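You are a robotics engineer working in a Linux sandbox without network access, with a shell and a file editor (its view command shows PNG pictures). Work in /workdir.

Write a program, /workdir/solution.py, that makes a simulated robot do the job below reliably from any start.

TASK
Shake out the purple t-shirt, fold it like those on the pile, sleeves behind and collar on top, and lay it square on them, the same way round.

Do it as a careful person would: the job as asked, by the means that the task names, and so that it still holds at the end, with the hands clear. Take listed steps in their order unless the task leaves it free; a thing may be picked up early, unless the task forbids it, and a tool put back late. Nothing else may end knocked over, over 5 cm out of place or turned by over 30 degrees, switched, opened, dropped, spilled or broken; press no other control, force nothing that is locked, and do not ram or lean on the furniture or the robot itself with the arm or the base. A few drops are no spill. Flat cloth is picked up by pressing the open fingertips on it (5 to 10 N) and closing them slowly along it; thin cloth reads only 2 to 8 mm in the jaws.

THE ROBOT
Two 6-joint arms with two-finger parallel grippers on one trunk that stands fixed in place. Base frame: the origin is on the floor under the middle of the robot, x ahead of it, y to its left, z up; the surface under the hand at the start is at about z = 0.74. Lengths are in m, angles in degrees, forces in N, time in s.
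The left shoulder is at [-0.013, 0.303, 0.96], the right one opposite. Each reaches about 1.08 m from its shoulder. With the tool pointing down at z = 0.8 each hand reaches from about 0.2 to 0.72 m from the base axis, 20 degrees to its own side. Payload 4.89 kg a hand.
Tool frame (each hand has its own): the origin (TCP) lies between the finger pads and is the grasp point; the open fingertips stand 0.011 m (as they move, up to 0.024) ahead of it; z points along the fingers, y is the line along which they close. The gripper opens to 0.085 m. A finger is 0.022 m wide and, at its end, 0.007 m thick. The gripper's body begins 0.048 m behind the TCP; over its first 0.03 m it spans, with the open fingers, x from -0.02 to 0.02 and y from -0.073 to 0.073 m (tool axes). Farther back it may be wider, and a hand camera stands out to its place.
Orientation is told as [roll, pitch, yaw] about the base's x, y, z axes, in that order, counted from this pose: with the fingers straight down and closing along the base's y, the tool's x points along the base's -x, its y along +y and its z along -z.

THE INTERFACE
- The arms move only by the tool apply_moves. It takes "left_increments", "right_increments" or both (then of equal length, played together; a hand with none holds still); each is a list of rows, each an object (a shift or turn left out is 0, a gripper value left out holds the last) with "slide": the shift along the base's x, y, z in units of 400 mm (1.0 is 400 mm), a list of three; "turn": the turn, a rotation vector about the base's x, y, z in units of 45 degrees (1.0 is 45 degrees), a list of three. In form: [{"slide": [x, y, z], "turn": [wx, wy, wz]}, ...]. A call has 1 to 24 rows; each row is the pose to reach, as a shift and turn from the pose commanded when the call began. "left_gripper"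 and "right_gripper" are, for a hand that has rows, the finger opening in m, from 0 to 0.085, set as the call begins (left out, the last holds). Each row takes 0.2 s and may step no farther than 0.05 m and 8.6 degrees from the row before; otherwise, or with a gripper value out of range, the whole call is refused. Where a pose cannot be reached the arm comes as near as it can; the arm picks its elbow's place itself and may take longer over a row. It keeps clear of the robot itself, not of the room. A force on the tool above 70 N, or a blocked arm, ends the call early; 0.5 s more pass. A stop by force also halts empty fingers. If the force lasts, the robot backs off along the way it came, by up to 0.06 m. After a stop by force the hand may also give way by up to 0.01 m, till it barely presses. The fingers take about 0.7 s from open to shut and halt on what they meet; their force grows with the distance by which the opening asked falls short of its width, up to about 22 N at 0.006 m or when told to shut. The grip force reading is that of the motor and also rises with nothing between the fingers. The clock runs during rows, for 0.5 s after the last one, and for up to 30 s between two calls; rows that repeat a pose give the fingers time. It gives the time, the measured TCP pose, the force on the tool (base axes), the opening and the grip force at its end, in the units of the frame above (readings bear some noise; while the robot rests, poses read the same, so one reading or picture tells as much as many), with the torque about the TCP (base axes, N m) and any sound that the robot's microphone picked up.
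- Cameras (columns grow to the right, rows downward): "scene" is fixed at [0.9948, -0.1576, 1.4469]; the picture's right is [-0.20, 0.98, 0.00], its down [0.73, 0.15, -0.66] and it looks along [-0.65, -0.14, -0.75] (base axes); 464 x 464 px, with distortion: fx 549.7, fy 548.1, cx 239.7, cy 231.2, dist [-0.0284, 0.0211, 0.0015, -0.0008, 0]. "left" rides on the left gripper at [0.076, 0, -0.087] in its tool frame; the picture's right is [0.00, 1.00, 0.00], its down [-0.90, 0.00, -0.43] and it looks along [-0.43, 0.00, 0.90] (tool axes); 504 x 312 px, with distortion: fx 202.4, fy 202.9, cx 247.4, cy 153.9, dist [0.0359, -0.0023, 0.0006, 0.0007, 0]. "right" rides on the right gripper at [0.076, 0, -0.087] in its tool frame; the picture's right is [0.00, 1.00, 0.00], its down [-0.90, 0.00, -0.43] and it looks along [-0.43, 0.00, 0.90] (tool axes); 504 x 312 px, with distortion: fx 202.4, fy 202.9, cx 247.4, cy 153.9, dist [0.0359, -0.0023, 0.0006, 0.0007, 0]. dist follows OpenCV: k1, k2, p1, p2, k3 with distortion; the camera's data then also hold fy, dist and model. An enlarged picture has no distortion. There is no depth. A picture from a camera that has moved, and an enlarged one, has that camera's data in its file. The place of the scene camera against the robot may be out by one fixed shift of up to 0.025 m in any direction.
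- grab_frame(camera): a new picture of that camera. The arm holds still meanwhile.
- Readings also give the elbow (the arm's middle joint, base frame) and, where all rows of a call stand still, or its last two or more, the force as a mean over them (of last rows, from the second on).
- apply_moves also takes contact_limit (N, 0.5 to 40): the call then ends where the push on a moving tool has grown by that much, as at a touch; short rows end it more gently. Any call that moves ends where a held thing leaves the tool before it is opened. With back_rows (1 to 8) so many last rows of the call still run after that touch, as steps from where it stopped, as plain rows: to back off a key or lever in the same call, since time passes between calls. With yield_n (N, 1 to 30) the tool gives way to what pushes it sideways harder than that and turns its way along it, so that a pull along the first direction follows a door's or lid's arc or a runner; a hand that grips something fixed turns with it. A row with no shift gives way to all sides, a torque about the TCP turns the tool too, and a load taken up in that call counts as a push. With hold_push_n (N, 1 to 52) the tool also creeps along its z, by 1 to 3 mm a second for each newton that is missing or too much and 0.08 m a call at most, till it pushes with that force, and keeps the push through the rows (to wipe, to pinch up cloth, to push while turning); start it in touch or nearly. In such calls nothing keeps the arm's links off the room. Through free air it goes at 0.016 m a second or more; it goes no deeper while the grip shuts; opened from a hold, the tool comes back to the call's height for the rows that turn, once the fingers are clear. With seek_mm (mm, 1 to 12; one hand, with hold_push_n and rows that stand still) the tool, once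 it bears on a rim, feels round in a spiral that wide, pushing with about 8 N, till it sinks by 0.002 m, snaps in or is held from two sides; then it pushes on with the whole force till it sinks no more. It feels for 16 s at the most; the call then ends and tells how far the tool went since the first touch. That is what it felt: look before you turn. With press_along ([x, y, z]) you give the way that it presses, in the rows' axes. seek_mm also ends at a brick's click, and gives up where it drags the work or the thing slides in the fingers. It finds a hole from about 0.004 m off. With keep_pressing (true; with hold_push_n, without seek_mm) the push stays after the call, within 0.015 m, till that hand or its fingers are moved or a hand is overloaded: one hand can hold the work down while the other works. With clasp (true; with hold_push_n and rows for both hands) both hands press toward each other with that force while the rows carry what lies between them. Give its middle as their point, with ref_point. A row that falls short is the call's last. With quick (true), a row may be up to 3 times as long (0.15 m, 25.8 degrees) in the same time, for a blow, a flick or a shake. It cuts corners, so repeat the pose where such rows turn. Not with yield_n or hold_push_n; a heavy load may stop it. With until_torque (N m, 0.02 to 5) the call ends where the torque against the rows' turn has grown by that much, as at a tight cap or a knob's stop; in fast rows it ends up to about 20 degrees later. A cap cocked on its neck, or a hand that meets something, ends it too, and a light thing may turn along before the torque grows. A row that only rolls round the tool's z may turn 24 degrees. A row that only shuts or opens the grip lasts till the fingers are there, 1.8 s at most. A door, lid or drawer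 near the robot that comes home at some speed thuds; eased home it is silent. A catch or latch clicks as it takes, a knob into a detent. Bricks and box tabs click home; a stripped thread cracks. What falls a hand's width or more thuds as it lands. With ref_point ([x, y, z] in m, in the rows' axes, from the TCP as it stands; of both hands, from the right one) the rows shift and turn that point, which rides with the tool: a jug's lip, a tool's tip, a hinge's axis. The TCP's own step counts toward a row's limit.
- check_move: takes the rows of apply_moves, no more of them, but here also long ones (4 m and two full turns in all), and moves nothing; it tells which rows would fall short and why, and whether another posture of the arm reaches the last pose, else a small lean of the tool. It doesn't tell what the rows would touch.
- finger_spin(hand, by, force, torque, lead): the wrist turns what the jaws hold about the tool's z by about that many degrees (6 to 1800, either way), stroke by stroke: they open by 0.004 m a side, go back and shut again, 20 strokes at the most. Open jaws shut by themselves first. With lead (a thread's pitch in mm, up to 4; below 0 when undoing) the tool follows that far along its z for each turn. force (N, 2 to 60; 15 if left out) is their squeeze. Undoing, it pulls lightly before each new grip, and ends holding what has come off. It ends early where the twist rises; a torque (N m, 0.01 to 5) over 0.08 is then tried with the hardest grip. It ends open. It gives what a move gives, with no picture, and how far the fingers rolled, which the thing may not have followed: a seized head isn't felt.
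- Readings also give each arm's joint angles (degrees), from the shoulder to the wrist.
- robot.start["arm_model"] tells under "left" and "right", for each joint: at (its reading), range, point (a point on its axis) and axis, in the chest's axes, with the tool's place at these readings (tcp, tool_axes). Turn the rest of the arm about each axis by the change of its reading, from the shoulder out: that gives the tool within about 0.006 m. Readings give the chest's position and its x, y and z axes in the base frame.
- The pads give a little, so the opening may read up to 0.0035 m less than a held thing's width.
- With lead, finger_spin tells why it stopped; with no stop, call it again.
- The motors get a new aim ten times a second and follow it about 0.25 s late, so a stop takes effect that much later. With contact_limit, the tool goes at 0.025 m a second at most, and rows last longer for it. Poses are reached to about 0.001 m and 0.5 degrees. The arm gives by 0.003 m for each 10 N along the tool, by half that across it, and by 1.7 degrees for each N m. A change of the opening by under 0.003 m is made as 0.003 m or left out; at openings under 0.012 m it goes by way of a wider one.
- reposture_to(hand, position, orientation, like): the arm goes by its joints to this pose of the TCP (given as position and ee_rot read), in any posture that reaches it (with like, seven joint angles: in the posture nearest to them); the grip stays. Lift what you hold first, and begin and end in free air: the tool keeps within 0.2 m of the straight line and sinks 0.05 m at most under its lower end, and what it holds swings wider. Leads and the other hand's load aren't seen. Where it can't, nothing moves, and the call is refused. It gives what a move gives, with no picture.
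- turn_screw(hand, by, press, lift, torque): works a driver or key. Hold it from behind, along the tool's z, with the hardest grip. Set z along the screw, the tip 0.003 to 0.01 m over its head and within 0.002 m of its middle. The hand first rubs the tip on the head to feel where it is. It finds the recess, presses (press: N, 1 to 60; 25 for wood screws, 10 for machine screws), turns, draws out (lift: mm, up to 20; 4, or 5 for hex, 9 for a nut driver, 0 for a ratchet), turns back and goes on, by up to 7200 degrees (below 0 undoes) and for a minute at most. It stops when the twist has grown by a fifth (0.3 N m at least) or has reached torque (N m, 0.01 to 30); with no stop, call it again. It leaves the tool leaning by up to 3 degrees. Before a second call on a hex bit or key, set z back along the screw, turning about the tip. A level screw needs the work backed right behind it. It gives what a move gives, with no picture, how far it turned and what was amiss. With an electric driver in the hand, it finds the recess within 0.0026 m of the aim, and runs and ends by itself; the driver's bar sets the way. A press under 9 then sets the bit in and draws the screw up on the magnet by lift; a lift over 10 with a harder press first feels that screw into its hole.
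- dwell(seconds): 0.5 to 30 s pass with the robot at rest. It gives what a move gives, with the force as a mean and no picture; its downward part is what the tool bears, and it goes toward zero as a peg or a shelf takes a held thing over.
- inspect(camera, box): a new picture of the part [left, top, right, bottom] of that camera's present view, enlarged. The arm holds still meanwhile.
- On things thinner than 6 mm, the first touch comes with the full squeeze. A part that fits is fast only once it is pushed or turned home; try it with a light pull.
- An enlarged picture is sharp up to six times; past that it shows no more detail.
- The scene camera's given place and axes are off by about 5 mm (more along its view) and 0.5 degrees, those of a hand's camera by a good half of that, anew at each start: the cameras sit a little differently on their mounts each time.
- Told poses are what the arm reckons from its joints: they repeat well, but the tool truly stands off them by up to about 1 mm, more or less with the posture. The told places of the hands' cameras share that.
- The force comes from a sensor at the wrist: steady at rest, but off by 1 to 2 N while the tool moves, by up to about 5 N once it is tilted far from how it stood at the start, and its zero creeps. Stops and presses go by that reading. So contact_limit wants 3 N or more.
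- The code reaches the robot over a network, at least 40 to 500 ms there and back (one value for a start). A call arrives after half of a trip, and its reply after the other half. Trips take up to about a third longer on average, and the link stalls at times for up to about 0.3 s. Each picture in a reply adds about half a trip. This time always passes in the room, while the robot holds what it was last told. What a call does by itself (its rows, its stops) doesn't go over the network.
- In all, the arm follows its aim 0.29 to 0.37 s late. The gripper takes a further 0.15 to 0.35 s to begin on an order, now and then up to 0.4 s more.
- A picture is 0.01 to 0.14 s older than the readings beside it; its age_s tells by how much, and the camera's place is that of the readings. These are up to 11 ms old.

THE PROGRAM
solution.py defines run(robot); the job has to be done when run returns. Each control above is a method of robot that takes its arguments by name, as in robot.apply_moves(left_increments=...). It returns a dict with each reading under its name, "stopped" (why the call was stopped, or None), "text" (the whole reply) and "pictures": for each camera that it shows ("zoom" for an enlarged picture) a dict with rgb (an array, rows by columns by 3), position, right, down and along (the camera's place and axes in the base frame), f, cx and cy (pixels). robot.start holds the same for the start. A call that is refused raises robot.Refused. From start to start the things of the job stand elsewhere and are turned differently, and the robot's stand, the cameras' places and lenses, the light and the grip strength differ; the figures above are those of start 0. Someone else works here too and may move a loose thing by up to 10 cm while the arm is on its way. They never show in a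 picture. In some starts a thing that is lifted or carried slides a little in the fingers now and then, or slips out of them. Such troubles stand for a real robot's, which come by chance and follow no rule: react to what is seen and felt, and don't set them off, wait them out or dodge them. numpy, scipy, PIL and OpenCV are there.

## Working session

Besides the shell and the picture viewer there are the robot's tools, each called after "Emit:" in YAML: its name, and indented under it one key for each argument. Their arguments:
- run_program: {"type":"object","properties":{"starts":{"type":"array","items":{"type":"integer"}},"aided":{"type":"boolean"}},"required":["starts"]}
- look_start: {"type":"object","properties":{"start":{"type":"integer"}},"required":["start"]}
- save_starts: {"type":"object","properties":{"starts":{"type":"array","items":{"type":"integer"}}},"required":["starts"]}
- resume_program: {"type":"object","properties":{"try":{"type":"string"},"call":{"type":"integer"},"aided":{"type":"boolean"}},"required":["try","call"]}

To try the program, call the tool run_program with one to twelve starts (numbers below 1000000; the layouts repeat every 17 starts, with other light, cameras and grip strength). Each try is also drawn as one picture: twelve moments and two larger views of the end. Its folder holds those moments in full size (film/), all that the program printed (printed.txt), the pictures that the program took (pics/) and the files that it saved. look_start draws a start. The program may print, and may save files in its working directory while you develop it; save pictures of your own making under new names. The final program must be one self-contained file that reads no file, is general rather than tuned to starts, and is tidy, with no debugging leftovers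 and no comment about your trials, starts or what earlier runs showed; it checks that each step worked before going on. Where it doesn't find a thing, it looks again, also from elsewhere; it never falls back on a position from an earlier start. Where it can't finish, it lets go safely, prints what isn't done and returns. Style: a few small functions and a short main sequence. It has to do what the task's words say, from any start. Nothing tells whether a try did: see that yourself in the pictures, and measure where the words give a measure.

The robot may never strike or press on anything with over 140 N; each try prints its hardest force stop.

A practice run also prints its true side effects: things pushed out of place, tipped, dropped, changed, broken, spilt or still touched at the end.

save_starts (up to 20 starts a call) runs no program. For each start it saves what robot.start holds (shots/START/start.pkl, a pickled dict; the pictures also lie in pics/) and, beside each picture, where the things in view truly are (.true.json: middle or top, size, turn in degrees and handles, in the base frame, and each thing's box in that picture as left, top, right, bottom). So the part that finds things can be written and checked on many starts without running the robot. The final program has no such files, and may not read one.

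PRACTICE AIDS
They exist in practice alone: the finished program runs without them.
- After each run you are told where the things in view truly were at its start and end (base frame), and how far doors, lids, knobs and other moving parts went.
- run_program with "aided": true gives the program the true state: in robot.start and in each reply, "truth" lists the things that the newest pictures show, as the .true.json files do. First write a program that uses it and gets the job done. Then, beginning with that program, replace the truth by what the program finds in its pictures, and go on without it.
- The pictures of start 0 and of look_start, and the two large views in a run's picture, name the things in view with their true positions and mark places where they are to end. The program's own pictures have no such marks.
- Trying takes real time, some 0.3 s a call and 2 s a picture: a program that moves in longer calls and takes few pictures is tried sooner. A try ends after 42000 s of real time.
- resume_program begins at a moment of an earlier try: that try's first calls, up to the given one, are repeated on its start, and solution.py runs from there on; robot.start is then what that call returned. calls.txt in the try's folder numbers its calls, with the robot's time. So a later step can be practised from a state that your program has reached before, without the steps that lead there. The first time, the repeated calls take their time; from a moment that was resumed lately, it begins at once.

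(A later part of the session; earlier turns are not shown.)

View /workdir/v/a.png

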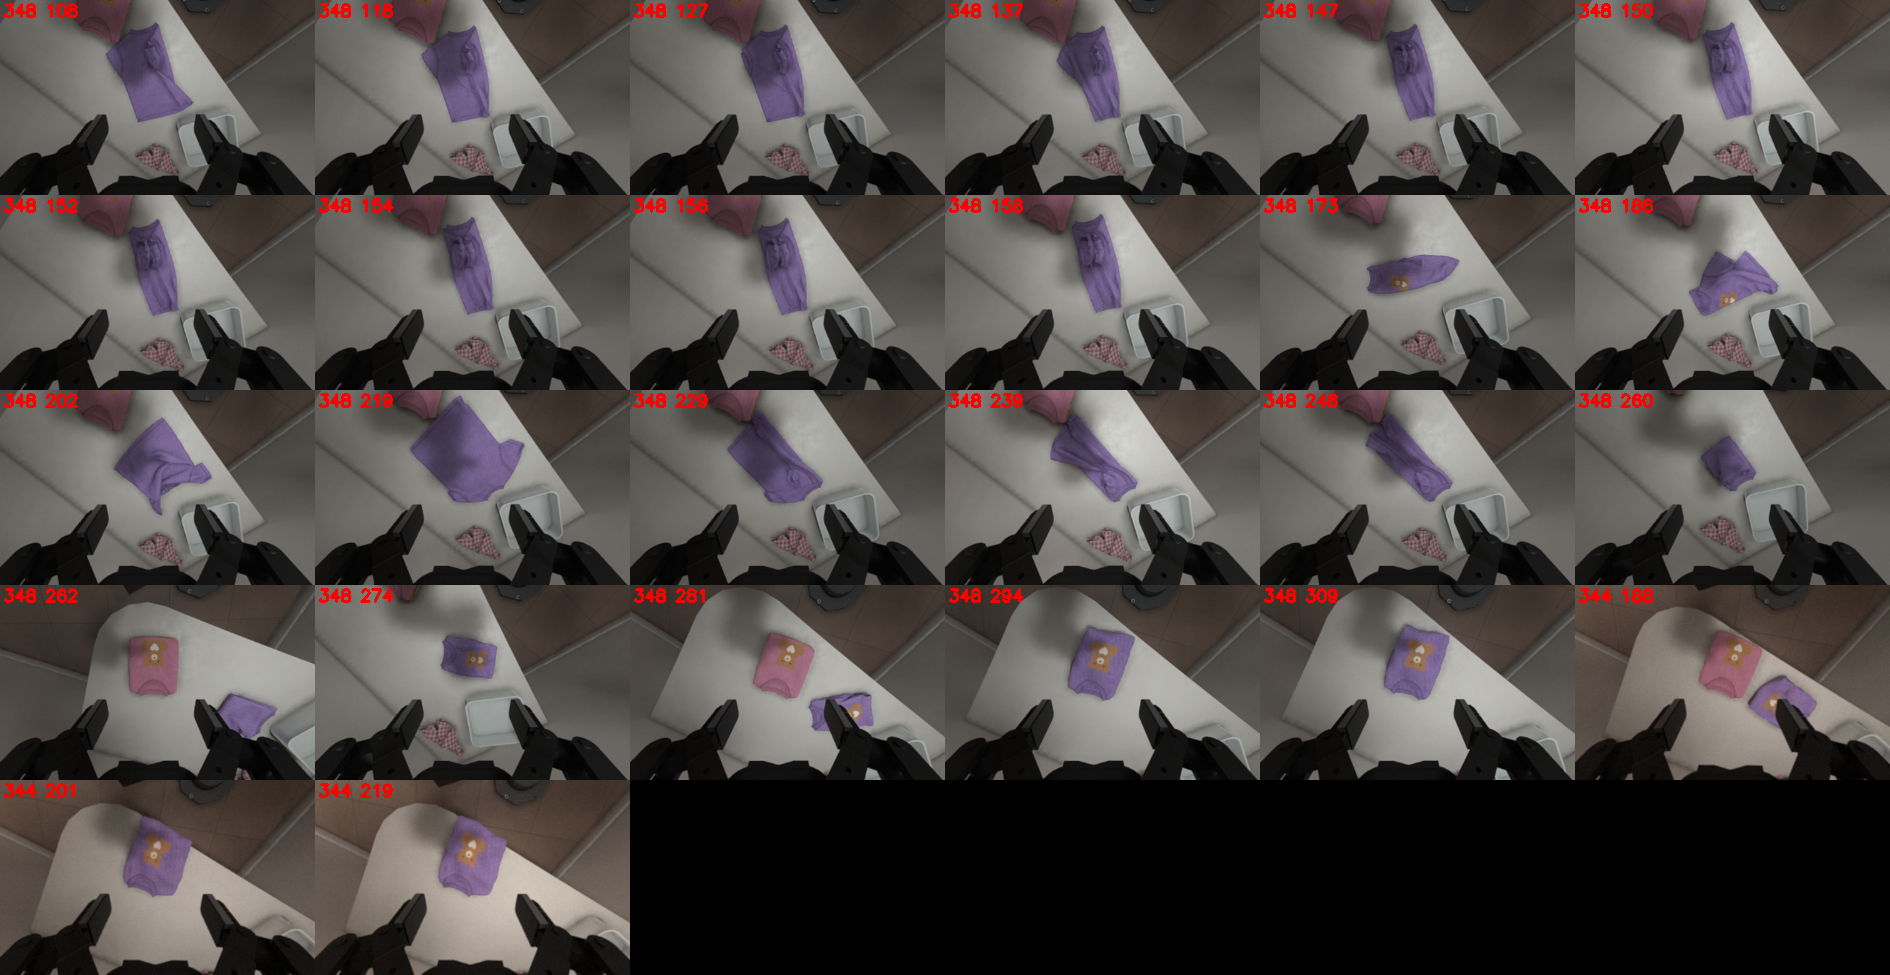

